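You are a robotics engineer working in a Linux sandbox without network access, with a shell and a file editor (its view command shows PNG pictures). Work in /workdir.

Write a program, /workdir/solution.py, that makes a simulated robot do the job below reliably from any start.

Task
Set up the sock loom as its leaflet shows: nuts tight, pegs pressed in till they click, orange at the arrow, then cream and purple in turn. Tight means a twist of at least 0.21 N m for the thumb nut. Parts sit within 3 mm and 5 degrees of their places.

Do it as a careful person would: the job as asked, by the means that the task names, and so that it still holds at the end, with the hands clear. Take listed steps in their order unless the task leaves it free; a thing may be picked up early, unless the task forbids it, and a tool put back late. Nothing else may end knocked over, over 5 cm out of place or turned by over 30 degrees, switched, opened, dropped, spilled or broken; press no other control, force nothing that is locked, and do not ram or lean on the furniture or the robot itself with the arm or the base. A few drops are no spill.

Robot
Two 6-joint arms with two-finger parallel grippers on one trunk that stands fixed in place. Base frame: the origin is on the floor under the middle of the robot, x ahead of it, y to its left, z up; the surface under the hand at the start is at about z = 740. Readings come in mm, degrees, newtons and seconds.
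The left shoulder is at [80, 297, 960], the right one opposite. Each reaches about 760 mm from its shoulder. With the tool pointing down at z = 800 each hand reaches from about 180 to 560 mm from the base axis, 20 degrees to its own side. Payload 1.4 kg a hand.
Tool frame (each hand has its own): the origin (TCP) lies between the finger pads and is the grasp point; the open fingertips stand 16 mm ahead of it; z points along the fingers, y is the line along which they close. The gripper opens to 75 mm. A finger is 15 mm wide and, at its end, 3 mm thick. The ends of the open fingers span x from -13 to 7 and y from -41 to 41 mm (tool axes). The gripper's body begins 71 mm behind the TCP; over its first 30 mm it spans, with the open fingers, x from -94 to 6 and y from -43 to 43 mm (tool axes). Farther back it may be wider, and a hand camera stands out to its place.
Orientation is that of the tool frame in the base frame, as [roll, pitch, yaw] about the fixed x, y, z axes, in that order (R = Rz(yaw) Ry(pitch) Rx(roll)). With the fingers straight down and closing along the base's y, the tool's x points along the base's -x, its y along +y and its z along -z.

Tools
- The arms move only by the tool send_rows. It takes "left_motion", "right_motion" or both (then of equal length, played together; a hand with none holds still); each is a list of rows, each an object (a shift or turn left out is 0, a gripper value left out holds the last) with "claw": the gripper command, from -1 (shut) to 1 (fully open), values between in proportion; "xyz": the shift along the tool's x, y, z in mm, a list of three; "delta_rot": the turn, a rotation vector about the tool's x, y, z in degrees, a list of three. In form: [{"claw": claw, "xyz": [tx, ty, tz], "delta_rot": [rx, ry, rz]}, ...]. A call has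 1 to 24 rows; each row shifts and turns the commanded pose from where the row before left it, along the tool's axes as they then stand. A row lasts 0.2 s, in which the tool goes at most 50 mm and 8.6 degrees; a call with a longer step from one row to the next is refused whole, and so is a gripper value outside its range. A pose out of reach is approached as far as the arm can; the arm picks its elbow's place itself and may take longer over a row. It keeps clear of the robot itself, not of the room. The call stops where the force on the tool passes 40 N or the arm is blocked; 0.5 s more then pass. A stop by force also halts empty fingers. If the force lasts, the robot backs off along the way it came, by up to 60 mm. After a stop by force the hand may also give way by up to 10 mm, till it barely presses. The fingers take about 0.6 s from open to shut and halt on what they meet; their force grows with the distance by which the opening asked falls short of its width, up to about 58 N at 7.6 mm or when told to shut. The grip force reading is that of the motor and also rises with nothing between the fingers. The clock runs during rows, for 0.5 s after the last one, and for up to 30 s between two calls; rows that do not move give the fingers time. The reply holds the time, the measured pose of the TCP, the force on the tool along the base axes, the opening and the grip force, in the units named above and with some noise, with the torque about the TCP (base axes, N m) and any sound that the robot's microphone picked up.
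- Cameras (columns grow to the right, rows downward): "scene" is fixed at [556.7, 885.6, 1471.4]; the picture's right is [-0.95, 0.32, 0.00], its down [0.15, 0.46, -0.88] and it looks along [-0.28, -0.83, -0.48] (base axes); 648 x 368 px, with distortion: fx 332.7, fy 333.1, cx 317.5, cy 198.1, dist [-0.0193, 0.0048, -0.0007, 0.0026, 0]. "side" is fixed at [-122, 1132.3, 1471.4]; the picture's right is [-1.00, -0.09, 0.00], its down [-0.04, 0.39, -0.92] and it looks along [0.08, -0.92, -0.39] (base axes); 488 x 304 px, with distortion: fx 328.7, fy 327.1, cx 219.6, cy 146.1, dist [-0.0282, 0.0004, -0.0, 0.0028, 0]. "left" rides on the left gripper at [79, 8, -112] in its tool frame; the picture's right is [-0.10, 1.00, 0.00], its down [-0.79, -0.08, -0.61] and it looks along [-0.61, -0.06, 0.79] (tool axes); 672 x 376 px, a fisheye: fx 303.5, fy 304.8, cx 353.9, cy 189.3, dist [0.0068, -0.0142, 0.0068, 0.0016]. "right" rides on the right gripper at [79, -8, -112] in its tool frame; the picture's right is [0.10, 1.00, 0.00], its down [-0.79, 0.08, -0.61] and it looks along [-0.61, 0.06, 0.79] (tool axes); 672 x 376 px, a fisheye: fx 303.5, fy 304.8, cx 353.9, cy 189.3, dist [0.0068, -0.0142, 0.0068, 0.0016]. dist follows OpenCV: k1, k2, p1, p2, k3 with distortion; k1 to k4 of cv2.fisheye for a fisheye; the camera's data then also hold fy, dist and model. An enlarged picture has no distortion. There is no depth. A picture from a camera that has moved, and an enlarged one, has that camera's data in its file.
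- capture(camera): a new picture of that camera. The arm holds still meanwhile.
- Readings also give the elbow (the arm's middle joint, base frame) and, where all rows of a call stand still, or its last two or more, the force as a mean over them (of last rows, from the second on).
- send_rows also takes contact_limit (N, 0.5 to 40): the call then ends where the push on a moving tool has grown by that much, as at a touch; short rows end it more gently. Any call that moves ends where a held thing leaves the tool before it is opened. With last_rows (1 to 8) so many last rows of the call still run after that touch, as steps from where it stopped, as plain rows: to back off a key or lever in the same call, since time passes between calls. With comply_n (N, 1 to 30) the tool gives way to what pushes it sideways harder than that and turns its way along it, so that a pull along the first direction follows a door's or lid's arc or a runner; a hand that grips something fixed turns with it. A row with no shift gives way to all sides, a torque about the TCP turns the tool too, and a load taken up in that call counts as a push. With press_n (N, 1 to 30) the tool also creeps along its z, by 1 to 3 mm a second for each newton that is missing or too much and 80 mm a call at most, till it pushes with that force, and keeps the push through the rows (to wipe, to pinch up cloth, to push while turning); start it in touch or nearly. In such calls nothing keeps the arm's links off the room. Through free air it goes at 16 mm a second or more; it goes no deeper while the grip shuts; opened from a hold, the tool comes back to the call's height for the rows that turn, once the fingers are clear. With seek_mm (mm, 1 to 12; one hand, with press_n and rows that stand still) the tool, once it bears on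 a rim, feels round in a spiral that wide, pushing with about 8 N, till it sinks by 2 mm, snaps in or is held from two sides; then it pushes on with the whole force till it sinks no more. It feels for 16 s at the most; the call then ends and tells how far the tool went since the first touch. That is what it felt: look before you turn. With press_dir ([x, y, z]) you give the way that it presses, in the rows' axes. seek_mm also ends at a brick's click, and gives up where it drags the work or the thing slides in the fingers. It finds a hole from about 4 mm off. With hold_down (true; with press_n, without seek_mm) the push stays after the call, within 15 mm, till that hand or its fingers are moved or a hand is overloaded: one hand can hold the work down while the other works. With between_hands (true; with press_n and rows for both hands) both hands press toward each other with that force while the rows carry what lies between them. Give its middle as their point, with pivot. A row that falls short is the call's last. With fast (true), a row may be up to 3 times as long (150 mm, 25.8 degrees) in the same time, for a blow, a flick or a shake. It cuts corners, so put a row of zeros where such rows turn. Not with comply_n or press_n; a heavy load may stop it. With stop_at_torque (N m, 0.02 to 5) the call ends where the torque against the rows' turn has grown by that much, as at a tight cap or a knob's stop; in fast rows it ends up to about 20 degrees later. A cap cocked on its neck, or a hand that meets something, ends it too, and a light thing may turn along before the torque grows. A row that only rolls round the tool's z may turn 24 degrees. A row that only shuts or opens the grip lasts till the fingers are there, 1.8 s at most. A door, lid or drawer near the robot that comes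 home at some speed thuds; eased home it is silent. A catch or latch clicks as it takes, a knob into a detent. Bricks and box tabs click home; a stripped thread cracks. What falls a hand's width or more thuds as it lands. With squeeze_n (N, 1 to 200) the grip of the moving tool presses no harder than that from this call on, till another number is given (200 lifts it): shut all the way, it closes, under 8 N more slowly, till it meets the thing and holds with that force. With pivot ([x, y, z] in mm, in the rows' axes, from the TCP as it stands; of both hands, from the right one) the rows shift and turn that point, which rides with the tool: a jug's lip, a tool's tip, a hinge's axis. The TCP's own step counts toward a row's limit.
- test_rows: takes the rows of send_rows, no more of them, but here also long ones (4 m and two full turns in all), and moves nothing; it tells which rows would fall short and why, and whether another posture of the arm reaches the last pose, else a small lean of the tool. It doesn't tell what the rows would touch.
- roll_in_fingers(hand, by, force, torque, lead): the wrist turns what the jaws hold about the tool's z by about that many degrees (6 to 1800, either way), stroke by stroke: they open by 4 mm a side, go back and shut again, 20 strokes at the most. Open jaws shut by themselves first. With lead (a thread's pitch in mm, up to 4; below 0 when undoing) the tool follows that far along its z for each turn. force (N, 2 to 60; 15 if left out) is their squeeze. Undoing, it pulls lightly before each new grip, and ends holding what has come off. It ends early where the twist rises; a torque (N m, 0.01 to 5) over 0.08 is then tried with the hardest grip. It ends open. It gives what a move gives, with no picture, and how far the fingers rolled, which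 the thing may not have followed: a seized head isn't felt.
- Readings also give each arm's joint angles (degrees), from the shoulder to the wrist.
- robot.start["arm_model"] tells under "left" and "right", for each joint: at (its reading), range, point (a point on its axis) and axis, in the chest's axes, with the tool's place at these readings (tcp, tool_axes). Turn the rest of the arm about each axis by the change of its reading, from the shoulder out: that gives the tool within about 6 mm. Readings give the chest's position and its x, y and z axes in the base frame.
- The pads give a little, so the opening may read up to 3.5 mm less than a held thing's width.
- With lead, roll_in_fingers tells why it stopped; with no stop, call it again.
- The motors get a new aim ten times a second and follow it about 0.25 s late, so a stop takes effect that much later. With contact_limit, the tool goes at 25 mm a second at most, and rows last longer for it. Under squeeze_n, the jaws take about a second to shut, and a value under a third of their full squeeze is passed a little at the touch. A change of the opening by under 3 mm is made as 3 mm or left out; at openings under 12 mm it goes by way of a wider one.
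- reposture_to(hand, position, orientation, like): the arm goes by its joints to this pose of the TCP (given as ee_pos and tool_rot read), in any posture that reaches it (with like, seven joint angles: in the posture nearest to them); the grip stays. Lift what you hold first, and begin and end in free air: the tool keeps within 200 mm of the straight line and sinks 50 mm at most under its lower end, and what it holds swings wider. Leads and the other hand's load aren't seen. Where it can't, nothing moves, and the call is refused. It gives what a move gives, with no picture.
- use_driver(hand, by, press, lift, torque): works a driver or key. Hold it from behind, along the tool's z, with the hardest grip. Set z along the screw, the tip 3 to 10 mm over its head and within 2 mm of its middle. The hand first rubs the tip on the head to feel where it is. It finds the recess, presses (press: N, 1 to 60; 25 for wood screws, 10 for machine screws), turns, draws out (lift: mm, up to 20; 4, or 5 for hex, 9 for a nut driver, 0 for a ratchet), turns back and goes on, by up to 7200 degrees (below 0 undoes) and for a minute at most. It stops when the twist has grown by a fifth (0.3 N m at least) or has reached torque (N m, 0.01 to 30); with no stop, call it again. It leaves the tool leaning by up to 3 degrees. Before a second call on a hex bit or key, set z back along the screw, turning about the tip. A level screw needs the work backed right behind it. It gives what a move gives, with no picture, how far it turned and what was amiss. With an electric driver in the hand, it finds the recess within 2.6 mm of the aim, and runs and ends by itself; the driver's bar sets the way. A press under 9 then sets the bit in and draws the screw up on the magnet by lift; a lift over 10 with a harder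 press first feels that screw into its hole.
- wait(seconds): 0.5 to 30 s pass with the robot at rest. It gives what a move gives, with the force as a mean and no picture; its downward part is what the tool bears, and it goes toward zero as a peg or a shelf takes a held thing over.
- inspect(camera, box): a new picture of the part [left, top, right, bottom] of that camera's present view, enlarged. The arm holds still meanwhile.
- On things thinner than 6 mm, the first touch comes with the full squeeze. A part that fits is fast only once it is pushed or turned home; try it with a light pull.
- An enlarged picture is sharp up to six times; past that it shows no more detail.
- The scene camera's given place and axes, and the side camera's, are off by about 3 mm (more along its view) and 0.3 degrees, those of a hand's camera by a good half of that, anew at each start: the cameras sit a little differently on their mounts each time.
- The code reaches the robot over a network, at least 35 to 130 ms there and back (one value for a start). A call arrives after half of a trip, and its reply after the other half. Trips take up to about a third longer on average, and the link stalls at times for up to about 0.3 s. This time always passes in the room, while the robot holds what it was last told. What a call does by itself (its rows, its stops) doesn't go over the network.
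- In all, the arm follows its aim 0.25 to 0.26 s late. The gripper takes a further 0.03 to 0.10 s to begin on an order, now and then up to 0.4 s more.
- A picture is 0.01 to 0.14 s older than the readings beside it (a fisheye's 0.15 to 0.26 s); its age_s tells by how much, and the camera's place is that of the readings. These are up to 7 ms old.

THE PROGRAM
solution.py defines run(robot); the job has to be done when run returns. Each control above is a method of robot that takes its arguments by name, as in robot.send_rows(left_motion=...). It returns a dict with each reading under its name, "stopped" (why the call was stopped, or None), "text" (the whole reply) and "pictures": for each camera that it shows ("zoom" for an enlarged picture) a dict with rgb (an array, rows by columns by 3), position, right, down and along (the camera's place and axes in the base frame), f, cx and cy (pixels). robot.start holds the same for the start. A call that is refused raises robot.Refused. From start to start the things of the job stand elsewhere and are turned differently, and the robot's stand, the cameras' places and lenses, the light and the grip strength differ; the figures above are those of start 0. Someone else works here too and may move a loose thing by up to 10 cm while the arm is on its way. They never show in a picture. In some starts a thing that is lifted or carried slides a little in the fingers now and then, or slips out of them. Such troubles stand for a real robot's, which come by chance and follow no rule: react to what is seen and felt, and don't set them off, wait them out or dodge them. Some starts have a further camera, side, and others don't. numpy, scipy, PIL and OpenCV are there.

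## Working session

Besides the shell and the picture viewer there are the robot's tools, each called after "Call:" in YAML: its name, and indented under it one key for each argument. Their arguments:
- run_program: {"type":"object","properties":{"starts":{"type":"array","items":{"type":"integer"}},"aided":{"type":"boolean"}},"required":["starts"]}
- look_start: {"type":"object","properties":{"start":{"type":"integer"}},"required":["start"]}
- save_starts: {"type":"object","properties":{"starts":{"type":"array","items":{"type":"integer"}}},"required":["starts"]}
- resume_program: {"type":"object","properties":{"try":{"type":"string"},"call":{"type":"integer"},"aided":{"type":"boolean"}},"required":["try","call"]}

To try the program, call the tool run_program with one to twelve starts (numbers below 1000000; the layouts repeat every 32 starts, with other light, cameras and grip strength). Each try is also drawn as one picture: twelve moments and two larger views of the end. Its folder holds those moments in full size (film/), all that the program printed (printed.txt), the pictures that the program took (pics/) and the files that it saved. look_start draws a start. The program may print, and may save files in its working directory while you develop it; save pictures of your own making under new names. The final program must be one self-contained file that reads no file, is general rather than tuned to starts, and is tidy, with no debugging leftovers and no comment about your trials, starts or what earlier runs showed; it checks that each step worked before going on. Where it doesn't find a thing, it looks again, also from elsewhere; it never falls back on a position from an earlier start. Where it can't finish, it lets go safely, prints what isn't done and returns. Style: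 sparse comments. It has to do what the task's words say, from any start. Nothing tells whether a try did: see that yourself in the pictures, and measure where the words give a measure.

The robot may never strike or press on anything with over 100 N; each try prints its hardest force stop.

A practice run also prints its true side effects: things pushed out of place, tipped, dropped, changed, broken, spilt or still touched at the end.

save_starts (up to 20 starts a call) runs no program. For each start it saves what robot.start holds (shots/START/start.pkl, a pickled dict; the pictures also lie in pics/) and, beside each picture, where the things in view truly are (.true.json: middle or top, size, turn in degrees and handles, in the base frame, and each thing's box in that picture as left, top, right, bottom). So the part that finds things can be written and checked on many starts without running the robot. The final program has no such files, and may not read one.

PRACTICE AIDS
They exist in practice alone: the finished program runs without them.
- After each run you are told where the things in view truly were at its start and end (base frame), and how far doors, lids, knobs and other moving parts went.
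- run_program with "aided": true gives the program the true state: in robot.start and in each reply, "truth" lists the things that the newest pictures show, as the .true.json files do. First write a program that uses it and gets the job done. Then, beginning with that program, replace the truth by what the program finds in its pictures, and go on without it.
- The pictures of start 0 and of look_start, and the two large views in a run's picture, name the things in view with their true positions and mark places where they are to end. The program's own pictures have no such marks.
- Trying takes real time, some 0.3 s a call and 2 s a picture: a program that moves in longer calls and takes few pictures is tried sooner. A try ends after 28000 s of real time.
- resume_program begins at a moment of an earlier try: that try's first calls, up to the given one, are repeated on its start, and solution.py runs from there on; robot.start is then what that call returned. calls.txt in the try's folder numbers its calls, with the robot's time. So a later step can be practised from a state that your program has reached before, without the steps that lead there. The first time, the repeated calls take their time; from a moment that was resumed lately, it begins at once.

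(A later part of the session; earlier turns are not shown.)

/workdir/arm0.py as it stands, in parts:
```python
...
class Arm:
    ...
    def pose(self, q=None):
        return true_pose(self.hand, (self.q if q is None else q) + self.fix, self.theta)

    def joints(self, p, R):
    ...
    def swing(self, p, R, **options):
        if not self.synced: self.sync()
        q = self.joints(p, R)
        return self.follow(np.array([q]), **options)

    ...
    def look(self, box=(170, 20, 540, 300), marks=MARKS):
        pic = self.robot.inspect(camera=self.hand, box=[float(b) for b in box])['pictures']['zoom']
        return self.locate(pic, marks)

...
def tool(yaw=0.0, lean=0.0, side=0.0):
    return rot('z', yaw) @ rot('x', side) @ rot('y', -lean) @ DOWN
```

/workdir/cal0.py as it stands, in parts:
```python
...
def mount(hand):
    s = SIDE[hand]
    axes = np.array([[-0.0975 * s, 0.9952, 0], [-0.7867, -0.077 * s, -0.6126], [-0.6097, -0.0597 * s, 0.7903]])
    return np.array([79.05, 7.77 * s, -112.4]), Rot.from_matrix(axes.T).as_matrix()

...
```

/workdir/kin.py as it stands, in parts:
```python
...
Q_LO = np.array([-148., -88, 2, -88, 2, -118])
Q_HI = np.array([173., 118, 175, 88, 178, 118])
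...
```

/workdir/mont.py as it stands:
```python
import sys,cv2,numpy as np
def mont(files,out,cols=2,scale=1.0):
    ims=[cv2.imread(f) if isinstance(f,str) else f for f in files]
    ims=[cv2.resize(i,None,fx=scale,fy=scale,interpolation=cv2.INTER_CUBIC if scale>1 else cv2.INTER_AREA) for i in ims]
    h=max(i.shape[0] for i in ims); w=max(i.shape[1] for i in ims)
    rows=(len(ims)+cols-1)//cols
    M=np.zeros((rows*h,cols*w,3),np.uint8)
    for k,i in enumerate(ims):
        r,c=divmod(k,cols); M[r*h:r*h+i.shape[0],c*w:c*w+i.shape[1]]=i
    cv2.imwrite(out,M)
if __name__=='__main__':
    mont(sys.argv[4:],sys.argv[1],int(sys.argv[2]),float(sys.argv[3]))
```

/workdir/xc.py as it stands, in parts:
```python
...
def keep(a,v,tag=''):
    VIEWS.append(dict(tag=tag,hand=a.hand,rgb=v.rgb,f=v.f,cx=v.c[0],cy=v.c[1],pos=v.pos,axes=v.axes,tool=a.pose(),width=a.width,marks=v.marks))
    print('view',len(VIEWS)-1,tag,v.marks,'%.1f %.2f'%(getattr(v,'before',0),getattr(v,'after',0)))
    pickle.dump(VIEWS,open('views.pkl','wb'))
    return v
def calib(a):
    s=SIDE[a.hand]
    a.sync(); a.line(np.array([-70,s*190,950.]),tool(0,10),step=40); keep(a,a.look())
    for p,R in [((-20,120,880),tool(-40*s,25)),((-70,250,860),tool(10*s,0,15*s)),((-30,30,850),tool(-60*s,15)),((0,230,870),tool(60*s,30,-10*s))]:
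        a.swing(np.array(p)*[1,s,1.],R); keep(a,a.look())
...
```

```bash
cd /workdir && cat arm0.py xc.py x4.py vw.py truth.py
```

```text
Q_MID = np.array([15., 35, 85, 50, 90, 0])
BAND = np.array([0.45, 1.2, 1.05, 0.9, 1.0, 0.8])
LAG = np.array([0.42, 0.07, 0.05, 0.06, 0.17, 0.12])
NOMINAL = np.array([490., -140, 0])
PRIOR_SD = np.r_[np.array([[2.5, 1.5, 1.0, 0.0], [2.5, 2.5, 1.5, 0.4], [3.0, 2.5, 1.5, 0.5], [3.0, 2.0, 1.5, 1.2], [2.5, 1.0, 1.5, 2.0], [3.0, 0.3, 0.3, 2.0]]).ravel() + 1e-3,
                 120, 120, 5, [0.7] * 3, [1.5] * 3, [0.3] * 3, [2.0] * 9]
DEBUG = 0
JITTER = np.array([0.1, 0.13, 0.13, 0.13, 0.15, 0.15])
SUBSETS = [np.array([k >> j & 1 for j in range(6)], bool) for k in range(1, 64)]
SLOP = np.array([0.07, 0.05, 0.05, 0.08, 0.12, 0.15])

def gravity(hand, q):
    sh, el, wp, wc, p, R, (B, R1, R2, R3, R4) = chain(hand, q); s = SIDE[hand]
    masses = [(1.2, (sh + el) / 2, 1), (1.0, (el + wp) / 2, 2), (0.4, (wp + wc) / 2, 3), (0.9, wc + R @ [10, 0, 50.], 5)]
    axes = [B[..., 1]] * 3 + [s * R3[..., 0], s * R4[..., 2]]
    out = np.zeros(np.shape(q))
    for j, (axis, at) in enumerate(zip(axes, (sh, el, wp, wc, wc)), 1):
        for m, c, last in masses:
            if last >= j: out[..., j] += 0.0098 * m * ((c - at)[..., 0] * axis[..., 1] - (c - at)[..., 1] * axis[..., 0])
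    return out

def true_pose(hand, q, theta):
    a = np.radians(q - Q_MID)
    terms = np.stack([np.ones_like(a), np.sin(a), np.cos(a) - 1, gravity(hand, q)], -1)
    shape = theta.shape[:-1]; g = theta[..., 24:].reshape(shape + (7, 3, 1))
    _, _, _, _, p, R, (B, R1, R2, R3, R4) = chain(hand, q + (terms * theta[..., :24].reshape(shape + (6, 4))).sum(-1))
    p = p + (R @ g[..., 2, :, :] + R1 @ g[..., 4, :, :] + R2 @ g[..., 5, :, :] + R3 @ g[..., 6, :, :])[..., 0]
    base = np.array([60, 300 * SIDE[hand], 960.]); lean = expm(np.radians(g[..., 1, :, 0]))
    return (lean @ (p - base)[..., None])[..., 0] + base + g[..., 0, :, 0] - NOMINAL, lean @ R @ expm(np.radians(g[..., 3, :, 0]))

def to_rows(P, R):
    back = R[:-1].transpose(0, 2, 1)
    shifts = (back @ np.diff(P, axis=0)[..., None])[..., 0]; turns = np.degrees(logm(back @ R[1:]))
    return [{'xyz': s.tolist(), 'delta_rot': t.tolist()} for s, t in zip(shifts, turns)]

class Arm:
    def __init__(self, robot, hand):
        self.robot, self.hand = robot, hand
        self.theta, self.cov = np.zeros(len(PRIOR_SD)), np.diag(PRIOR_SD ** 2)
        self.mount = mount(hand); self.band = BAND * (1 + LAG); self.fix = np.zeros(6); self.edge = np.array([-self.band, self.band])
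        self.cmd = ik(hand, *read_pose(robot.start, hand)); self.synced = False
        self.read(robot.start)

    def read(self, r):
        self.reply = r; h = self.hand
        q = ik(h, *read_pose(r, h)); rough = read_q(r, h)
        self.motor = q if np.all(np.abs(q - rough) < 0.5) else rough
        self.q = self.motor + LAG * np.clip(self.motor - self.cmd, -BAND, BAND)
        self.width = r[h + '_width']; self.force = np.array(r[h + '_ft_force'])
        return r

    def pose(self, q=None):
        return true_pose(self.hand, (self.q if q is None else q) + self.fix, self.theta)

    def joints(self, p, R):
        q = np.broadcast_to(self.q, np.shape(p)[:-1] + (6,))
        for _ in range(5):
            (pt, Rt), (pr, Rr) = self.pose(q), fk(self.hand, q)
            turn = Rr @ np.swapaxes(Rt, -1, -2)
            out = ik(self.hand, pr + (turn @ (p - pt)[..., None])[..., 0], turn @ R)
            q = np.where(np.isfinite(out), out, [0, 70, 20, 60, 0, 0])
        return out

    def play(self, Q, rest=3, claw=None, **options):
        Q = np.vstack([self.cmd, Q]); fine = [Q[0]]; before = self.q
        P, R = fk(self.hand, Q)
        for a, b, row in zip(Q, Q[1:], to_rows(P, R)):
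            n = int(max(np.linalg.norm(row['xyz']) / 42, np.linalg.norm(row['delta_rot']) / 7.8)) + 1
            fine += list(np.linspace(a, b, n + 1)[1:])
        fine = np.array(fine + [Q[-1]] * rest); rows = to_rows(*fk(self.hand, fine))
        if claw is not None: rows[0]['claw'] = claw
        for i in range(0, len(rows), 24):
            r = self.robot.send_rows(**{self.hand + '_motion': rows[i:i + 24]}, **options)
            self.cmd = fine[min(i + 24, len(rows))]; self.read(r)
            if r['stopped']:
                print('STOP', r['stopped']); self.cmd = self.motor.copy(); self.synced = False; return r
        lead, moved = self.cmd - self.q, self.q - before
        for side, way in enumerate((-1, 1)):
            seen = (moved * way > 0.25) & (lead * way > 0.4 * self.band) & (lead * way < 1.8 * self.band)
            self.edge[side] += 0.4 * seen * (lead - self.edge[side])
        return r

    def follow(self, Q, **options):
        lead, last, out = self.cmd - self.q, self.q, []
        for q in Q:
            moving = np.abs(q - last) > 0.15
            lead = np.where(moving, np.where(q > last, self.edge[1], self.edge[0]), lead); last = np.where(moving, q, last)
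            out.append(np.clip(last + lead, Q_LO + 0.3, Q_HI - 0.3))
        return self.play(np.array(out), **options)

    def line(self, p, R=None, step=15, **options):
        p0, R0 = self.pose(); R = R0 if R is None else R; turn = logm(R0.T @ R)
        n = int(max(np.linalg.norm(p - p0) / step, np.degrees(np.linalg.norm(turn)) / 6)) + 1
        t = np.arange(1, n + 1)[:, None] / n
        Q = self.joints(p0 + (p - p0) * t, R0 @ expm(turn * t))
        assert np.all(np.isfinite(Q))
        return self.follow(Q, **options)

    def swing(self, p, R, **options):
        if not self.synced: self.sync()
        q = self.joints(p, R)
        return self.follow(np.array([q]), **options)

    def sync(self):
        p, R = fk(self.hand, self.motor); self.cmd = self.motor.copy()
        self.read(self.robot.reposture_to(hand=self.hand, position=p.tolist(), orientation=Rot.from_matrix(R).as_euler('xyz', degrees=True).tolist()))
        self.synced = True

    def miss(self, p, R, point):
        pt, Rt = self.pose()
        return np.r_[p + R @ point - pt - Rt @ point, np.degrees(logm(R @ Rt.T))]

    def settle(self, p, R, point=np.zeros(3), tol=0.8, tries=6, weights=(1, 1, 1, 0.7, 0.7, 0.7)):
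        w = np.array(weights, float)
        for k in range(tries):
            miss = self.miss(p, R, point) * w
            if np.linalg.norm(miss[:3]) < tol and np.linalg.norm(miss[3:]) < 1.5 * tol: break
            P, A = self.pose(self.q + np.vstack([np.zeros(6), np.eye(6) * 0.1])); P = P + A @ point
            J = np.hstack([P[1:] - P[0], np.degrees(logm(A[1:] @ A[0].T))]).T * 10 * w[:, None]
            lead = self.cmd - self.q; best = (miss @ miss, None)
            for used in SUBSETS:
                B = J * used; dq = np.linalg.solve(B.T @ B + 0.01 * np.eye(6), B.T @ miss)
                loaded = lead * np.sign(dq) > 0.55 * self.band
                cost = np.sum((miss - J @ dq) ** 2) + np.sum((B * JITTER * np.where(loaded, 1.0, 1.5)) ** 2)
                if cost < best[0]: best = (cost, dq, used, loaded)
            if best[1] is None: break
            _, dq, used, loaded = best
            edge = np.where(dq > 0, self.edge[1], self.edge[0])
            edge = np.where(loaded, np.where(np.abs(dq) < 0.6, lead, (lead + edge) / 2), edge)
            n = int(np.abs(J @ dq)[:3].max() / 6) + 1
            t = np.arange(1, n + 1)[:, None] / n
            self.play(np.where(used, self.q + edge + dq * t, self.cmd), rest=2)
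            if DEBUG: print('   nudge', used * 1, dq.round(2), '->', self.miss(p, R, point))
        return k, self.miss(p, R, point)

    def grip(self, opening, **options):
        rows = [{'claw': float(np.clip(opening / 37.5 - 1, -1, 1))}, {'xyz': [0, 0, 0]}]
        return self.read(self.robot.send_rows(**{self.hand + '_motion': rows}, **options))

    def camera(self, q, theta):
        p, R = true_pose(self.hand, q, theta)
        return p + R @ self.mount[0], R @ self.mount[1]

    def look(self, box=(170, 20, 540, 300), marks=MARKS):
        pic = self.robot.inspect(camera=self.hand, box=[float(b) for b in box])['pictures']['zoom']
        return self.locate(pic, marks)

    def locate(self, pic, marks):
        n = len(self.theta); x0 = np.r_[self.theta, np.zeros(6)]
        cov = np.zeros((n + 6, n + 6)); cov[:n, :n] = self.cov; cov[n:, n:] = np.diag(SLOP ** 2)
        def linear(x):
            X = x + np.vstack([np.zeros(n + 6), np.eye(n + 6) * 1e-2])
            pos, axes = self.camera(self.q + X[:, n:], X[:, :n])
            return pos[0], axes[0], np.hstack([pos[1:] - pos[0], logm(axes[1:] @ axes[0].T)]).T / 1e-2
        pos, axes, G = linear(x0); view = View(pic, pos, axes); self.fix = np.zeros(6)
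        spots = dark_spots(view); found = match_marks(view, 2 * G @ cov @ G.T, spots, marks)
        view.marks = 0; view.spots = spots
        if not found or found[0][0] < 12 or (len(found) > 1 and found[0][0] - found[1][0] < 5 and not set(zip(*found[0][1:])) & set(zip(*found[1][1:]))): return view
        _, I, K = found[0]; x = x0
        for _ in range(6):
            px, J, _ = pixel_jacobian(view.f, pos, axes, marks[K]); H = J.reshape(-1, 6) @ G
            r = (spots[I, :2] - view.c - px).ravel()
            if x is x0: view.before = np.abs(r).mean()
            gain = np.linalg.solve(H @ cov @ H.T + np.eye(len(r)) * 0.3 ** 2, H @ cov).T
            x = x0 + gain @ (r + H @ (x - x0)); pos, axes, G = linear(x)
        self.theta, self.fix, self.cov = x[:n], x[n:], (cov - gain @ H @ cov)[:n, :n]
        view.pos, view.axes, view.marks, view.after = pos, axes, len(I), np.abs(r).mean()
        return view

def tool(yaw=0.0, lean=0.0, side=0.0):
    return rot('z', yaw) @ rot('x', side) @ rot('y', -lean) @ DOWN

np.set_printoptions(precision=1,suppress=True,linewidth=170)
VIEWS=[]
def keep(a,v,tag=''):
    VIEWS.append(dict(tag=tag,hand=a.hand,rgb=v.rgb,f=v.f,cx=v.c[0],cy=v.c[1],pos=v.pos,axes=v.axes,tool=a.pose(),width=a.width,marks=v.marks))
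    print('view',len(VIEWS)-1,tag,v.marks,'%.1f %.2f'%(getattr(v,'before',0),getattr(v,'after',0)))
    pickle.dump(VIEWS,open('views.pkl','wb'))
    return v
def calib(a):
    s=SIDE[a.hand]
    a.sync(); a.line(np.array([-70,s*190,950.]),tool(0,10),step=40); keep(a,a.look())
    for p,R in [((-20,120,880),tool(-40*s,25)),((-70,250,860),tool(10*s,0,15*s)),((-30,30,850),tool(-60*s,15)),((0,230,870),tool(60*s,30,-10*s))]:
        a.swing(np.array(p)*[1,s,1.],R); keep(a,a.look())
def info(a,tag):
    r=a.reply;h=a.hand;p,R=a.pose()
    extra=[l for l in r['text'].split('\n') if not l.startswith(('left','right','chest','time'))]
    print(tag,'t%.1f'%r['time_s'],p,'F',np.array(r.get(h+'_mean force',a.force)),'e',a.cmd-a.motor,'w',a.width,r[h+'_grasp_force'],extra)
def run(robot):
    global DEBUG
    a=Arm(robot,'left'); calib(a)
    a.swing(np.array([0,90,860.]),tool(-20,60)); keep(a,a.look())
    DEBUG=1
    R=tool(-5,58); ball=np.array([-9,275,798]); pad=np.array([-2,0,7.])
    p=ball-R@pad
    a.grip(30);a.swing(p+[0,0,50],R); keep(a,a.look())
    a.line(p+[0,0,15],R); print(a.settle(p+[0,0,15],R,pad));print(a.settle(p,R,pad)); keep(a,a.look((290,90,420,230)),'at')
    a.grip(0); a.line(p+[0,0,50],R); keep(a,a.look((200,0,500,230)),'held')
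    u=R.T@[0,0,-1]; tip=pad+45*u
    for hole,yaw in [(RAIL_HOLES[9],-25)]:
        R=tool(yaw,58); p=hole-R@tip
        a.swing(p+[0,0,40],R); keep(a,a.look((200,0,500,230)),'over hole')
        a.line(p+[0,0,12],R); print(a.settle(p+[0,0,12],R,tip));keep(a,a.look((200,0,500,230)),'over hole')
        print(a.settle(p+[0,0,2.5],R,tip)); info(a,'over');keep(a,a.look((290,20,420,200)),'over hole')
        d=(a.pose()[1].T@[0,0,-1]).tolist()
        a.read(robot.send_rows(left_motion=[{'xyz':[0,0,0]}]*10,press_n=25,seek_mm=4,press_dir=d)); info(a,'seek')
        keep(a,a.look((290,20,420,200)),'pressed')
    a.cmd=a.motor.copy();a.grip(26); info(a,'open');  a.line(p+[0,0,50],R); a.sync(); keep(a,a.look((200,0,500,230)),'done')
import sys,pickle,cv2,numpy as np
from mont import mont
V=pickle.load(open(f'runs/{sys.argv[1]}/views.pkl','rb'));ims=[]
for i in sys.argv[4:]:
    v=V[int(i)];im=v['rgb'][::-1,::-1,::-1].copy();cv2.putText(im,i+' '+v['tag'],(10,30),0,1,(0,0,255),2);ims.append(im)
mont(ims,'v/a.png',int(sys.argv[2]),float(sys.argv[3]))
import json,glob,pickle,numpy as np
def things(s):
    out={}
    for f in glob.glob(f'shots/{s}/pics/*.true.json'):
        for t in json.load(open(f))['things']:
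            out[(t['name'],tuple(t['centre']))]=t
    return sorted(out.values(),key=lambda t:(t['name'],t['centre'][1]))
if __name__=='__main__':
  for s in range(16):
    T=things(s); d=pickle.load(open(f'shots/{s}/start.pkl','rb'))
    print(s,list(d['pictures']),d['left_ee_pos'],d['right_ee_pos'],d['chest position'])
    print('  B',[(*map(int,t['centre']),int(t['yaw']),t['tilt']) for t in T if 'bridge' in t['name']],'N',[(*map(int,t['centre']),t['tilt']) for t in T if 'nut' in t['name']])
    print('  P',' '.join('%d,%d,%d/%d/%d'%(*t['centre'],t['yaw'],t['tilt']) for t in T if 'peg' in t['name']))
```

```bash
cd /workdir && python3 vw.py 009_start0 4 0.6 7 8 9 10 11 12 13; ls start0/pics shots/0/pics; python3 truth.py
```

```text
shots/0/pics:
000_left.json
000_left.png
000_left.true.json
000_right.json
000_right.png
000_right.true.json
000_scene.json
000_scene.png
000_scene.true.json
000_side.json
000_side.png
000_side.true.json

start0/pics:
000_left.json
000_left.png
000_right.json
000_right.png
000_scene.json
000_scene.png
000_side.json
000_side.png
0 ['scene', 'right', 'left', 'side'] [303.7, 251.0, 1029.3] [307.3, -376.6, 961.3] [0.0, -0.0, 960.0]
  B [(305, -237, 757, -90, 0), (257, 87, 757, 77, 0)] N [(299, -102, 758, 0), (315, -50, 758, 0)]
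  P 421,-482,758/11/90 460,-458,758/142/90 310,-447,758/-99/90 431,-365,779/-90/0 338,-336,758/-95/90 290,-312,758/176/90 309,139,758/-177/90 352,151,758/109/90 431,185,779/-90/0 340,268,758/76/90 459,291,758/96/90 375,328,754/88/109
1 ['scene', 'right', 'left', 'side'] [317.1, 237.4, 967.6] [303.5, -386.6, 965.7] [0.0, 0.1, 959.9]
  B [(336, -280, 757, 70, 0), (232, 64, 754, 89, 23)] N [(333, -142, 758, 0), (290, -65, 758, 0)]
  P 230,-470,753/-127/109 432,-468,758/23/90 355,-443,758/-79/90 295,-365,779/-90/0 363,-365,779/-90/0 410,-321,758/-75/90 308,149,758/-95/90 363,185,779/-90/0 431,185,779/-90/0 397,230,779/-90/0 370,277,758/5/90 422,305,758/44/90
2 ['scene', 'right', 'left', 'side'] [312.6, 243.5, 967.2] [299.0, -398.4, 964.8] [-0.1, -0.0, 960.1]
  B [(355, -238, 757, -90, 0), (281, -63, 754, -85, 20)] N [(387, -132, 758, 0), (381, -36, 758, 0)]
  P 469,-511,754/19/109 342,-472,758/-13/90 515,-410,779/-90/0 481,-365,779/-90/0 439,-323,758/48/90 381,-321,758/-38/90 347,108,758/-121/90 416,143,758/-105/90 490,151,758/-85/90 306,271,758/-46/90 463,290,758/-93/90 411,294,758/-168/90
3 ['scene', 'right', 'left', 'side'] [295.1, 152.3, 968.2] [284.2, -431.4, 1003.4] [-0.0, 0.0, 960.0]
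  B [(411, -373, 757, 25, 0), (328, 120, 753, 93, 19)] N [(446, -234, 758, 0), (448, -139, 758, 0)]
  P 506,-610,753/-167/109 415,-550,758/-118/90 565,-510,779/-90/0 463,-465,779/-90/0 410,-435,758/-91/90 551,-432,758/-100/90 481,52,758/-105/90 395,85,779/-90/0 463,85,779/-90/0 557,189,758/-171/90 523,211,758/56/90 450,228,754/156/110
4 ['scene', 'right', 'left', 'side'] [300.6, 140.5, 969.0] [274.9, -439.7, 986.2] [0.1, 0.1, 959.8]
  B [(405, -288, 757, -90, 0), (333, -232, 755, -76, 17)] N [(438, -176, 758, 0), (412, -70, 758, 0)]
  P 535,-508,758/-100/90 367,-505,758/-29/90 574,-500,758/-102/90 395,-415,779/-90/0 493,-378,758/-105/90 462,-361,758/-84/90 572,98,758/-98/90 370,108,758/-106/90 463,135,779/-90/0 586,216,758/70/90 508,221,758/53/90 464,230,758/148/90
5 ['scene', 'right', 'left', 'side'] [343.9, 357.1, 968.0] [302.7, -386.1, 964.1] [-0.0, -0.1, 960.0]
  B [(405, -188, 757, -90, 0), (380, 75, 757, -168, 0)] N [(415, -80, 758, 0), (415, 0, 758, 0)]
  P 430,-462,747/-90/90 589,-459,753/-55/67 496,-440,758/-104/90 463,-315,779/-90/0 531,-315,779/-90/0 428,-278,758/-107/90 576,195,758/62/90 432,196,758/-121/90 509,200,758/-84/90 565,280,779/-90/0 416,317,758/-115/90 447,321,758/-124/90
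6 ['scene', 'right', 'left', 'side'] [301.7, 353.7, 1028.3] [309.4, -371.3, 962.9] [-0.0, 0.0, 959.8]
  B [(501, -222, 757, -108, 0), (255, 62, 757, -90, 0)] N [(252, -146, 758, 0), (265, -50, 758, 0)]
  P 382,-547,747/-65/90 241,-535,747/89/90 430,-483,758/-112/90 245,-365,779/-90/0 381,-365,779/-90/0 306,-335,758/-90/90 313,185,779/-90/0 381,185,779/-90/0 210,213,758/-166/90 466,296,758/-105/90 287,303,758/-9/90 361,340,747/79/90
7 ['scene', 'right', 'left', 'side'] [300.4, 258.4, 994.0] [290.6, -412.0, 986.2] [0.0, -0.1, 960.0]
  B [(340, -340, 757, -160, 0), (320, 28, 757, 102, 0)] N [(346, -164, 758, 0), (346, -101, 758, 0)]
  P 346,-494,758/-105/90 467,-492,758/-84/90 515,-460,779/-90/0 345,-415,779/-90/0 482,-383,758/-109/90 413,-368,758/-177/90 499,95,758/147/90 442,103,758/90/90 301,114,758/149/90 415,240,758/-140/90 492,255,758/-86/90 370,266,757/-179/86
8 ['scene', 'right', 'left', 'side'] [334.2, 297.3, 1005.7] [296.9, -398.8, 964.8] [0.1, 0.2, 960.0]
  B [(382, -234, 757, 37, 0), (367, 70, 757, 166, 0)] N [(406, -109, 758, 0), (398, -24, 758, 0)]
  P 376,-490,758/110/90 472,-454,758/-139/90 616,-452,758/-132/90 463,-365,779/-90/0 531,-365,779/-90/0 430,-325,758/128/90 445,150,758/-84/90 543,154,758/-94/90 463,185,779/-90/0 353,242,758/152/90 547,288,758/167/90 523,337,747/80/90
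9 ['scene', 'right', 'left', 'side'] [282.6, 277.3, 967.3] [303.5, -386.3, 988.0] [-0.0, 0.0, 960.2]
  B [(684, -95, 757, -93, 0), (386, 120, 756, -104, 19)] N [(432, -39, 758, 0), (460, 50, 758, 0)]
  P 563,-424,758/126/90 487,-392,758/-99/90 547,-360,779/-90/0 445,-315,779/-90/0 513,-315,779/-90/0 560,-275,758/-141/90 482,182,758/27/90 520,189,758/151/90 578,193,758/142/90 642,312,758/-87/90 581,323,758/-145/90 459,327,758/151/90
10 ['scene', 'right', 'left', 'side'] [341.0, 316.9, 967.7] [297.9, -399.8, 983.9] [0.0, -0.0, 959.9]
  B [(603, -248, 757, 113, 0), (327, 61, 757, -1, 0)] N [(341, -116, 758, 0), (365, -50, 758, 0)]
  P 502,-480,758/98/90 392,-446,758/-110/90 309,-405,758/-25/90 364,-328,758/-112/90 448,-324,758/-64/90 421,-292,758/6/90 501,156,758/92/90 307,158,758/-29/90 413,185,779/-90/0 314,246,758/164/90 463,264,758/103/90 497,312,758/75/90
11 ['scene', 'right', 'left', 'side'] [316.5, 237.7, 969.2] [295.2, -402.6, 964.2] [0.1, 0.1, 959.9]
  B [(494, -269, 757, -84, 0), (247, 46, 757, 39, 0)] N [(292, -153, 758, 0), (265, -100, 758, 0)]
  P 419,-546,757/22/86 362,-529,758/-95/90 182,-447,753/140/109 381,-415,779/-90/0 336,-373,758/-119/90 305,-328,758/-155/90 390,95,758/54/90 343,99,758/-95/90 210,114,758/-21/90 375,218,758/63/90 477,243,758/1/90 275,291,747/-81/90
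12 ['scene', 'right', 'left', 'side'] [309.7, 118.1, 968.0] [261.0, -468.5, 994.2] [-0.0, 0.1, 960.1]
  B [(541, -261, 757, 95, 0), (277, -54, 757, 39, 0)] N [(301, -234, 758, 0), (347, -214, 758, 0)]
  P 458,-630,758/-116/90 383,-607,758/-132/90 308,-597,758/80/90 363,-515,779/-90/0 290,-479,758/-114/90 456,-476,758/107/90 444,-20,762/6/77 477,-4,758/-120/90 264,53,758/-176/90 387,112,758/100/90 471,112,758/89/90 324,134,758/-137/90
13 ['scene', 'right', 'left', 'side'] [361.3, 266.7, 968.2] [294.8, -408.0, 964.9] [0.1, -0.2, 960.1]
  B [(398, -262, 757, 10, 0), (353, 16, 757, -19, 0)] N [(382, -117, 758, 0), (415, -50, 758, 0)]
  P 391,-474,758/58/90 583,-466,758/86/90 478,-457,758/-26/90 443,-328,758/88/90 518,-324,758/103/90 387,-316,758/145/90 379,117,758/32/90 455,127,758/96/90 501,148,758/63/90 360,211,758/-179/90 585,271,758/76/90 524,281,758/138/90
14 ['scene', 'right', 'left', 'side'] [344.4, 263.9, 968.2] [298.6, -393.3, 965.9] [-0.0, 0.0, 959.9]
  B [(405, -238, 757, -90, 0), (416, 101, 757, 52, 0)] N [(403, -153, 758, 0), (433, -24, 758, 0)]
  P 514,-462,758/-61/90 397,-450,758/-85/90 565,-410,779/-90/0 543,-327,758/75/90 474,-320,758/98/90 419,-308,758/151/90 490,151,758/85/90 395,185,779/-90/0 531,185,779/-90/0 315,238,748/-16/90 553,290,758/-170/90 496,329,753/128/68
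15 ['scene', 'right', 'left', 'side'] [306.8, 250.7, 1024.4] [303.8, -385.0, 965.2] [0.2, -0.3, 960.0]
  B [(536, -138, 757, 75, 0), (247, -107, 757, 179, 0)] N [(341, -70, 758, 0), (289, 36, 758, 0)]
  P 417,-408,758/-21/90 289,-400,758/-105/90 483,-398,758/-61/90 363,-315,779/-90/0 431,-315,779/-90/0 282,-267,758/-86/90 393,198,758/-99/90 277,199,758/32/90 452,201,758/-87/90 256,257,758/155/90 455,313,758/-107/90 421,344,758/70/90
```

View /workdir/v/a.png

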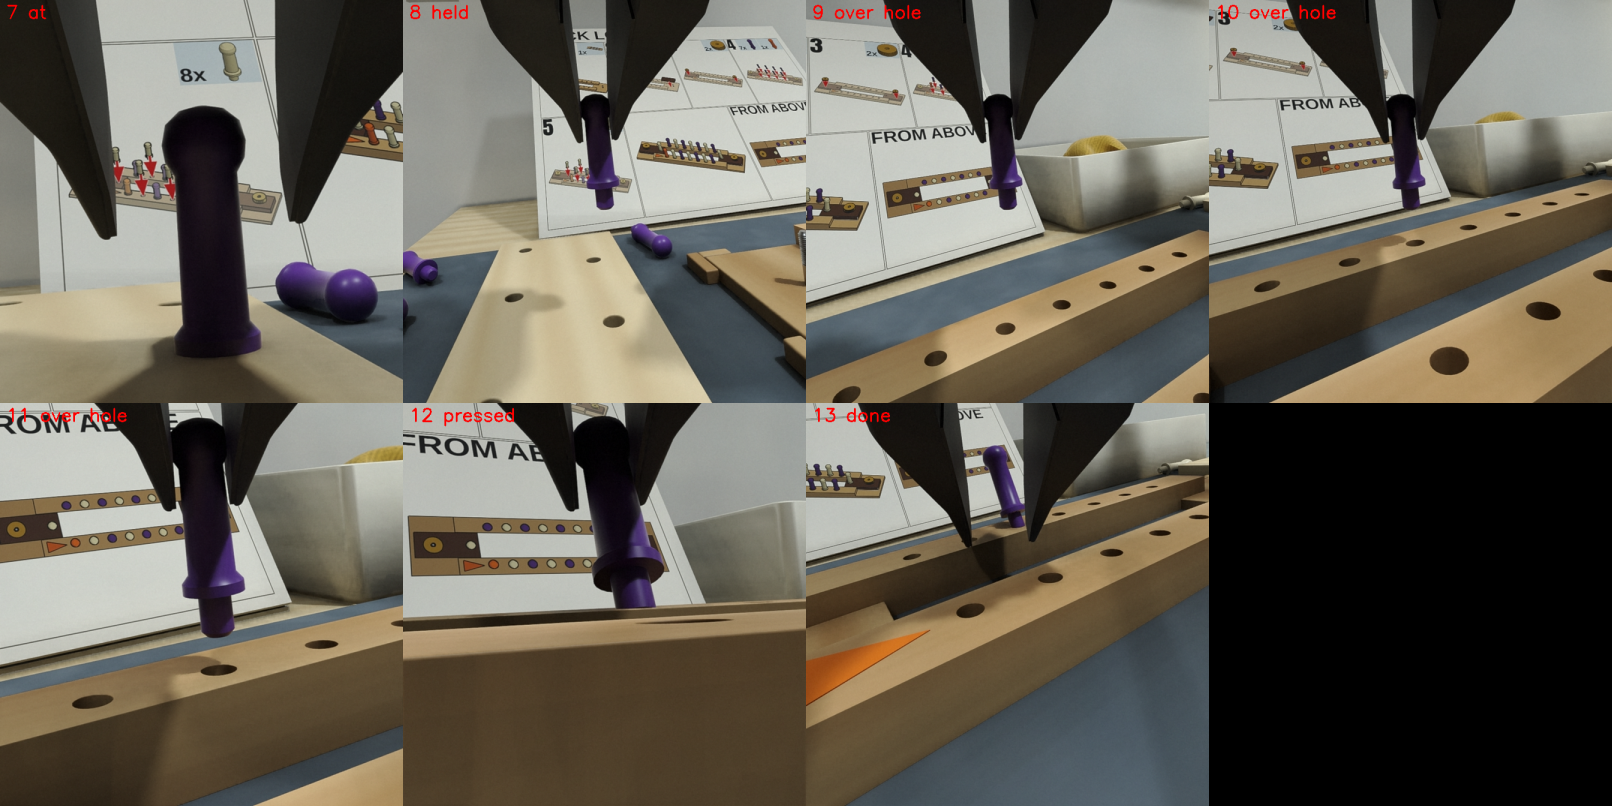

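View /workdir/start0/pics/000_scene.png

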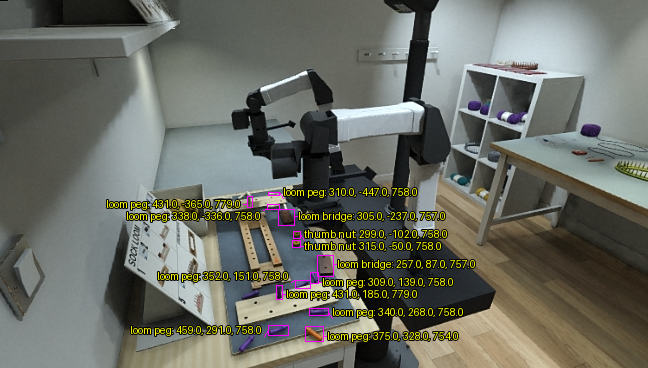

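```bash
cd /workdir
ls runs runs/004_start0 runs/009_start0; cat mont.py; python3 -c "
import pickle
L=pickle.load(open('runs/004_start0/log.pkl','rb'));print(type(L),len(L));print(L[0].keys() if isinstance(L[0],dict) else [type(x) for x in L[0]])
"; cat c8.py; tail -30 runs/009_start0/printed.txt | cut -c1-250
```

```text
runs:
002_start0
003_start0
003_start33
004_start0
004_start32
005_start12
005_start3
005_start6
005_start9
006_start0
007_start0
008_start0
009_start0

runs/004_start0:
calls.txt
film
film.png
log.pkl
pics
printed.txt
solution.py

runs/009_start0:
calls.txt
film
film.png
pics
printed.txt
solution.py
views.pkl
import sys,cv2,numpy as np
def mont(files,out,cols=2,scale=1.0):
    ims=[cv2.imread(f) if isinstance(f,str) else f for f in files]
    ims=[cv2.resize(i,None,fx=scale,fy=scale,interpolation=cv2.INTER_CUBIC if scale>1 else cv2.INTER_AREA) for i in ims]
    h=max(i.shape[0] for i in ims); w=max(i.shape[1] for i in ims)
    rows=(len(ims)+cols-1)//cols
    M=np.zeros((rows*h,cols*w,3),np.uint8)
    for k,i in enumerate(ims):
        r,c=divmod(k,cols); M[r*h:r*h+i.shape[0],c*w:c*w+i.shape[1]]=i
    cv2.imwrite(out,M)
if __name__=='__main__':
    mont(sys.argv[4:],sys.argv[1],int(sys.argv[2]),float(sys.argv[3]))
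<class 'list'> 44
[<class 'str'>, <class 'numpy.ndarray'>, <class 'dict'>, <class 'dict'>]
exec(open('kin.py').read()+open('cal0.py').read())
V=pickle.load(open('runs/007_start0/views.pkl','rb'));ims=[]
for i in [11,12]:
    d=V[i];v=View(d,d['pos'],d['axes']);p,R=d['other'];print(R.T@(v.pos-p))
    X,Z=np.meshgrid(np.arange(-120,130,1/3),np.arange(-200,40,1/3))
    im=sample(v.rgb,v.project(p+np.stack([X,X*0-9,Z],-1)@R.T))[...,::-1]
    im=(255*(im/255.)**0.55).astype(np.uint8).copy()
    for x in range(-120,130,20): cv2.line(im,((x+120)*3,0),((x+120)*3,720),(0,0,255) if x==0 else (0,160,0),1);cv2.putText(im,str(x),((x+120)*3+2,715),0,.45,(0,255,255))
    for z in range(-200,40,20): cv2.line(im,(0,(z+200)*3),(750,(z+200)*3),(0,0,255) if z==0 else (0,160,0),1);cv2.putText(im,str(z),(2,(z+200)*3-2),0,.45,(0,255,255))
    ims.append(im)
cv2.imwrite('v/b.png',np.hstack(ims))
   nudge [0 0 0 1 0 1] [ 0.   0.   0.  -1.6  0.  -0.5] -> [ 0.4 -1.   1.8 -0.   0.1  0.3]
   nudge [0 0 0 1 0 1] [ 0.   0.   0.  -0.4  0.   0.4] -> [-1.1  0.2  0.   0.6  0.7  0. ]
   nudge [0 0 0 0 0 1] [ 0.   0.   0.   0.   0.  -0.2] -> [-1.  -0.1 -0.1  0.7  0.8  0.1]
(3, array([-1. , -0.1, -0.1,  0.7,  0.8,  0.1]))
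   nudge [0 1 0 1 0 1] [ 0.   3.8  0.  -2.9  0.   0.3] -> [ 0.2 -0.4  0.7  0.6 -0.  -0.1]
(1, array([ 0.2, -0.4,  0.7,  0.6, -0. , -0.1]))
view 7 at 0 0.0 0.00
view 8 held 3 2.1 0.05
view 9 over hole 5 2.4 0.06
   nudge [0 1 0 1 1 0] [ 0.   0.3  0.  -0.4  0.6  0. ] -> [ 0.3 -1.4  0.7 -0.4  0.1 -0.6]
   nudge [0 0 0 1 0 1] [ 0.   0.   0.  -0.2  0.   0.5] -> [ 0.3 -1.3  0.9 -0.2  0.  -0.8]
   nudge [0 0 0 1 0 1] [ 0.   0.   0.  -0.3  0.   0.3] -> [-1.3  1.1 -1.1  0.7  0.3 -1. ]
   nudge [0 0 0 1 0 0] [0.  0.  0.  0.4 0.  0. ] -> [-1.3  0.7 -0.9  0.7  0.3 -1.1]
   nudge [0 0 0 1 1 1] [ 0.   0.   0.   0.3 -0.5 -1. ] -> [ 1.3 -1.2  2.3 -0.3 -0.2 -0.3]
   nudge [0 0 0 1 0 1] [ 0.   0.   0.  -0.6  0.  -0.2] -> [ 0.1 -0.7  1.2 -0.3  0.4  0.2]
(5, array([ 0.1, -0.7,  1.2, -0.3,  0.4,  0.2]))
view 10 over hole 5 1.2 0.14
   nudge [0 1 0 1 0 1] [ 0.   1.3  0.  -1.3  0.   0.3] -> [ 2.2 -2.1  1.9 -0.9 -0.1  0.1]
   nudge [0 0 0 1 0 0] [ 0.   0.   0.  -0.8  0.   0. ] -> [ 0.8 -0.9  0.5 -0.3  0.1 -0. ]
   nudge [0 0 0 1 0 0] [ 0.   0.   0.  -0.3  0.   0. ] -> [-0.8  1.4 -1.4  0.2  0.5  0. ]
   nudge [0 0 0 1 0 0] [0.  0.  0.  0.4 0.  0. ] -> [ 1.  -0.3  0.7 -0.3  0.1  0.1]
   nudge [0 0 0 1 0 0] [ 0.   0.   0.  -0.2  0.   0. ] -> [-0.4  0.9 -0.9  0.1  0.4  0. ]
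   nudge [0 0 0 1 0 0] [0.  0.  0.  0.3 0.  0. ] -> [-0.4  1.1 -0.9  0.2  0.4  0.1]
(5, array([-0.4,  1.1, -0.9,  0.2,  0.4,  0.1]))
over t56.4 [ 26.8  32.  823.3] F [-0.4 -0.1  2.1] e [-0.3  1.3  0.3  1.2 -0.4  0.5] w 12.9 58.1 []
view 11 over hole 0 0.0 0.00
seek t69.8 [ 38.1  27.5 802.5] F [-1.7  2.1  9.1] e [-0.3 -5.3 -3.6 21.2 -2.1  0.2] w 13.2 58.0 ['the left tool went since the first touch: [8.8, -1.4, -7.5]']
view 12 pressed 0 0.0 0.00
open t71.2 [ 32.6  30.2 789.8] F [1.8 0.2 8.3] e [ 0.2 -0.4  0.2 -2.9  1.8 -0.7] w 26.3 0.0 []
view 13 done 3 2.1 0.08
```

```bash
cd /workdir && cat > x5.py <<'E'
def aim(a,target,dist,yaw,lean,side=0,ang=22):
    R=tool(yaw,lean,side); d=np.array([-np.sin(np.radians(ang)),0,np.cos(np.radians(ang))])
    p=np.array(target,float)-R@(a.mount[0]+dist*d)
    q=a.joints(p,R)
    ok=np.all(q>Q_LO+2)&np.all(q<Q_HI-2)&(np.linalg.norm(a.pose(q)[0]-p)<2)
    print('aim',target,p,q,ok)
    if ok and p[2]>800: a.swing(p,R); return True
def run(robot):
    a=Arm(robot,'left'); calib(a)
    for t,dist,yaw,lean,side in [((0,140,765),200,0,-20,0),((0,140,765),190,0,35,0),((0,140,765),190,-90,30,0),((0,140,765),190,-45,10,0),((0,140,765),200,60,25,0),
        ((-150,150,757),220,-20,-15,0),((-130,30,757),200,-50,10,0),((-40,290,757),330,0,-15,0),((-40,290,757),330,-90,-10,0),((150,200,760),330,0,20,0),((150,-50,760),330,-30,20,0)]:
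        if aim(a,t,dist,yaw,lean,side): keep(a,a.look(),str((t,yaw,lean)))
    a.swing(np.array([-150,330,950.]),tool())
    a=Arm(robot,'right'); calib(a)
    for t,dist,yaw,lean,side in [((0,-140,765),200,0,-20,0),((0,-140,765),190,90,30,0),((-130,-100,757),220,20,-15,0),((-40,-290,757),330,0,-15,0),((150,-200,760),330,0,20,0)]:
        if aim(a,t,dist,yaw,lean,side): keep(a,a.look(),str((t,yaw,lean)))
E
cat kin.py cal0.py arm0.py xc.py x5.py > solution.py
```

```text
(no output)
```

Call:
run_program:
  starts: [0]

```text
start 0: the program ran to its end; ended at 78 s after 45 calls; force stops 0; side effects: none; picture: runs/010_start0/film.png
truly, at the start (base frame, mm): loom bridge middle [257.0, 87.0, 757.0], turned 77.0 degrees; loom bridge middle [305.0, -237.0, 757.0], turned -90.0 degrees; thumb nut middle [315.0, -50.0, 758.0], turned -90.0 degrees; thumb nut middle [299.0, -102.0, 758.0], turned 110.0 degrees; loom peg middle [375.0, 328.0, 754.0], turned 88.0 degrees; loom peg middle [421.0, -482.0, 758.0], turned 11.0 degrees; loom peg middle [309.0, 139.0, 758.0], turned -177.0 degrees; loom peg middle [290.0, -312.0, 758.0], turned 176.0 degrees; loom peg middle [340.0, 268.0, 758.0], turned 76.0 degrees; loom peg middle [310.0, -447.0, 758.0], turned -99.0 degrees; loom peg middle [352.0, 151.0, 758.0], turned 109.0 degrees; loom peg middle [338.0, -336.0, 758.0], turned -95.0 degrees; loom peg middle [431.0, 185.0, 779.0], turned -90.0 degrees; loom peg middle [431.0, -365.0, 779.0], turned -90.0 degrees; loom peg middle [459.0, 291.0, 758.0], turned 96.0 degrees; loom peg middle [460.0, -458.0, 758.0], turned 142.0 degrees
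truly, at the end (base frame, mm): loom bridge middle [257.0, 87.0, 757.0], turned 77.0 degrees; loom bridge middle [305.0, -237.0, 757.0], turned -90.0 degrees; thumb nut middle [315.0, -50.0, 758.0], turned -90.0 degrees; thumb nut middle [299.0, -102.0, 758.0], turned 110.0 degrees; loom peg middle [375.0, 328.0, 754.0], turned 88.0 degrees; loom peg middle [421.0, -482.0, 758.0], turned 11.0 degrees; loom peg middle [309.0, 139.0, 758.0], turned -177.0 degrees; loom peg middle [290.0, -312.0, 758.0], turned 176.0 degrees; loom peg middle [340.0, 268.0, 758.0], turned 76.0 degrees; loom peg middle [310.0, -447.0, 758.0], turned -99.0 degrees; loom peg middle [352.0, 151.0, 758.0], turned 109.0 degrees; loom peg middle [338.0, -336.0, 758.0], turned -95.0 degrees; loom peg middle [431.0, 185.0, 779.0], turned -90.0 degrees; loom peg middle [431.0, -365.0, 779.0], turned -90.0 degrees; loom peg middle [459.0, 291.0, 758.0], turned 96.0 degrees; loom peg middle [460.0, -458.0, 758.0], turned 142.0 degrees
view 0  18 61.8 0.08
view 1  12 3.9 0.06
view 2  7 5.0 0.05
view 3  15 4.4 0.11
view 4  4 0.8 0.05
aim (0, 140, 765) [ 28.9 132.2 832.2] [27.9  nan  nan  nan 84.9 24.5] False
aim (0, 140, 765) [-30.1 132.2 821.7] [ 43.   29.2 109.   13.7 114.6  32.9] True
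view 5 ((0, 140, 765), 0, 35) 6 2.2 0.05
aim (0, 140, 765) [ -7.8 165.1 824.2] [ 27.3  35.3  95.6  34.4  65.2 -63.7] True
view 6 ((0, 140, 765), -90, 30) 9 1.1 0.06
aim (0, 140, 765) [ -7.8 136.9 829.2] [ 35.9  46.4  73.2  50.1  90.2 -13.5] True
view 7 ((0, 140, 765), -45, 10) 7 0.5 0.08
aim (0, 140, 765) [ -6.8 112.6 832.9] [ 41.7  52.3  61.9  70.3 116.5  97.9] True
view 8 ((0, 140, 765), 60, 25) 8 1.9 0.10
aim (-150, 150, 757) [-133.4  135.7  846.3] [42.3 46.6 74.6 73.  86.4 16.7] True
view 9 ((-150, 150, 757), -20, -15) 6 1.4 0.07
aim (-130, 30, 757) [-141.5   31.6  829.6] [57.4 41.8 80.9 46.7 92.9  2.7] True
view 10 ((-130, 30, 757), -50, 10) 7 1.7 0.08
aim (-40, 290, 757) [-33.  282.2 955.5] [15.3 47.6 48.  99.1 88.5 10. ] False
aim (-40, 290, 757) [-47.8 300.3 955.4] [ 27.4  23.6  84.6  76.2 101.  -67. ] True
view 11 ((-40, 290, 757), -90, -10) 11 1.0 0.07
aim (150, 200, 760) [ 41.9 192.2 926.7] [ 27.1  36.9  67.8  56.8 100.8  21.2] True
view 12 ((150, 200, 760), 0, 20) 6 1.6 0.04
aim (150, -50, 760) [ 52.5  -2.7 926.7] [44.1  nan  nan  nan 96.9  9.5] False
view 13  10 59.9 0.05
view 14  12 3.8 0.08
view 15  7 3.3 0.16
view 16  15 4.6 0.12
view 17  5 1.0 0.16
aim (0, -140, 765) [  28.9 -132.2  832.2] [ 8.1 69.1 37.4 89.4 84.4  9.5] False
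aim (0, -140, 765) [  -7.8 -165.1  824.2] [ -1.1  26.7 108.6  40.7  57.  -89. ] True
view 18 ((0, -140, 765), 90, 30) 8 1.8 0.09
aim (-130, -100, 757) [-113.4  -85.7  846.3] [24.1 31.8 99.7 59.6 86.1  6. ] True
view 19 ((-130, -100, 757), 20, -15) 4 1.3 0.03
aim (-40, -290, 757) [ -33.  -282.2  955.5] [-10.9  40.   61.2  89.7  90.3  -8.7] False
aim (150, -200, 760) [  41.9 -192.2  926.7] [ 1.5 21.6 90.9 43.1 88.3  3.6] True
view 20 ((150, -200, 760), 0, 20) 5 0.7 0.10
```

```bash
cd /workdir && python3 vw.py 010_start0 3 0.8 5 6 7 8 9 10 && cp v/a.png v/b.png && python3 vw.py 010_start0 3 0.8 0 11 12 18 19 20
```

```text
(no output)
```

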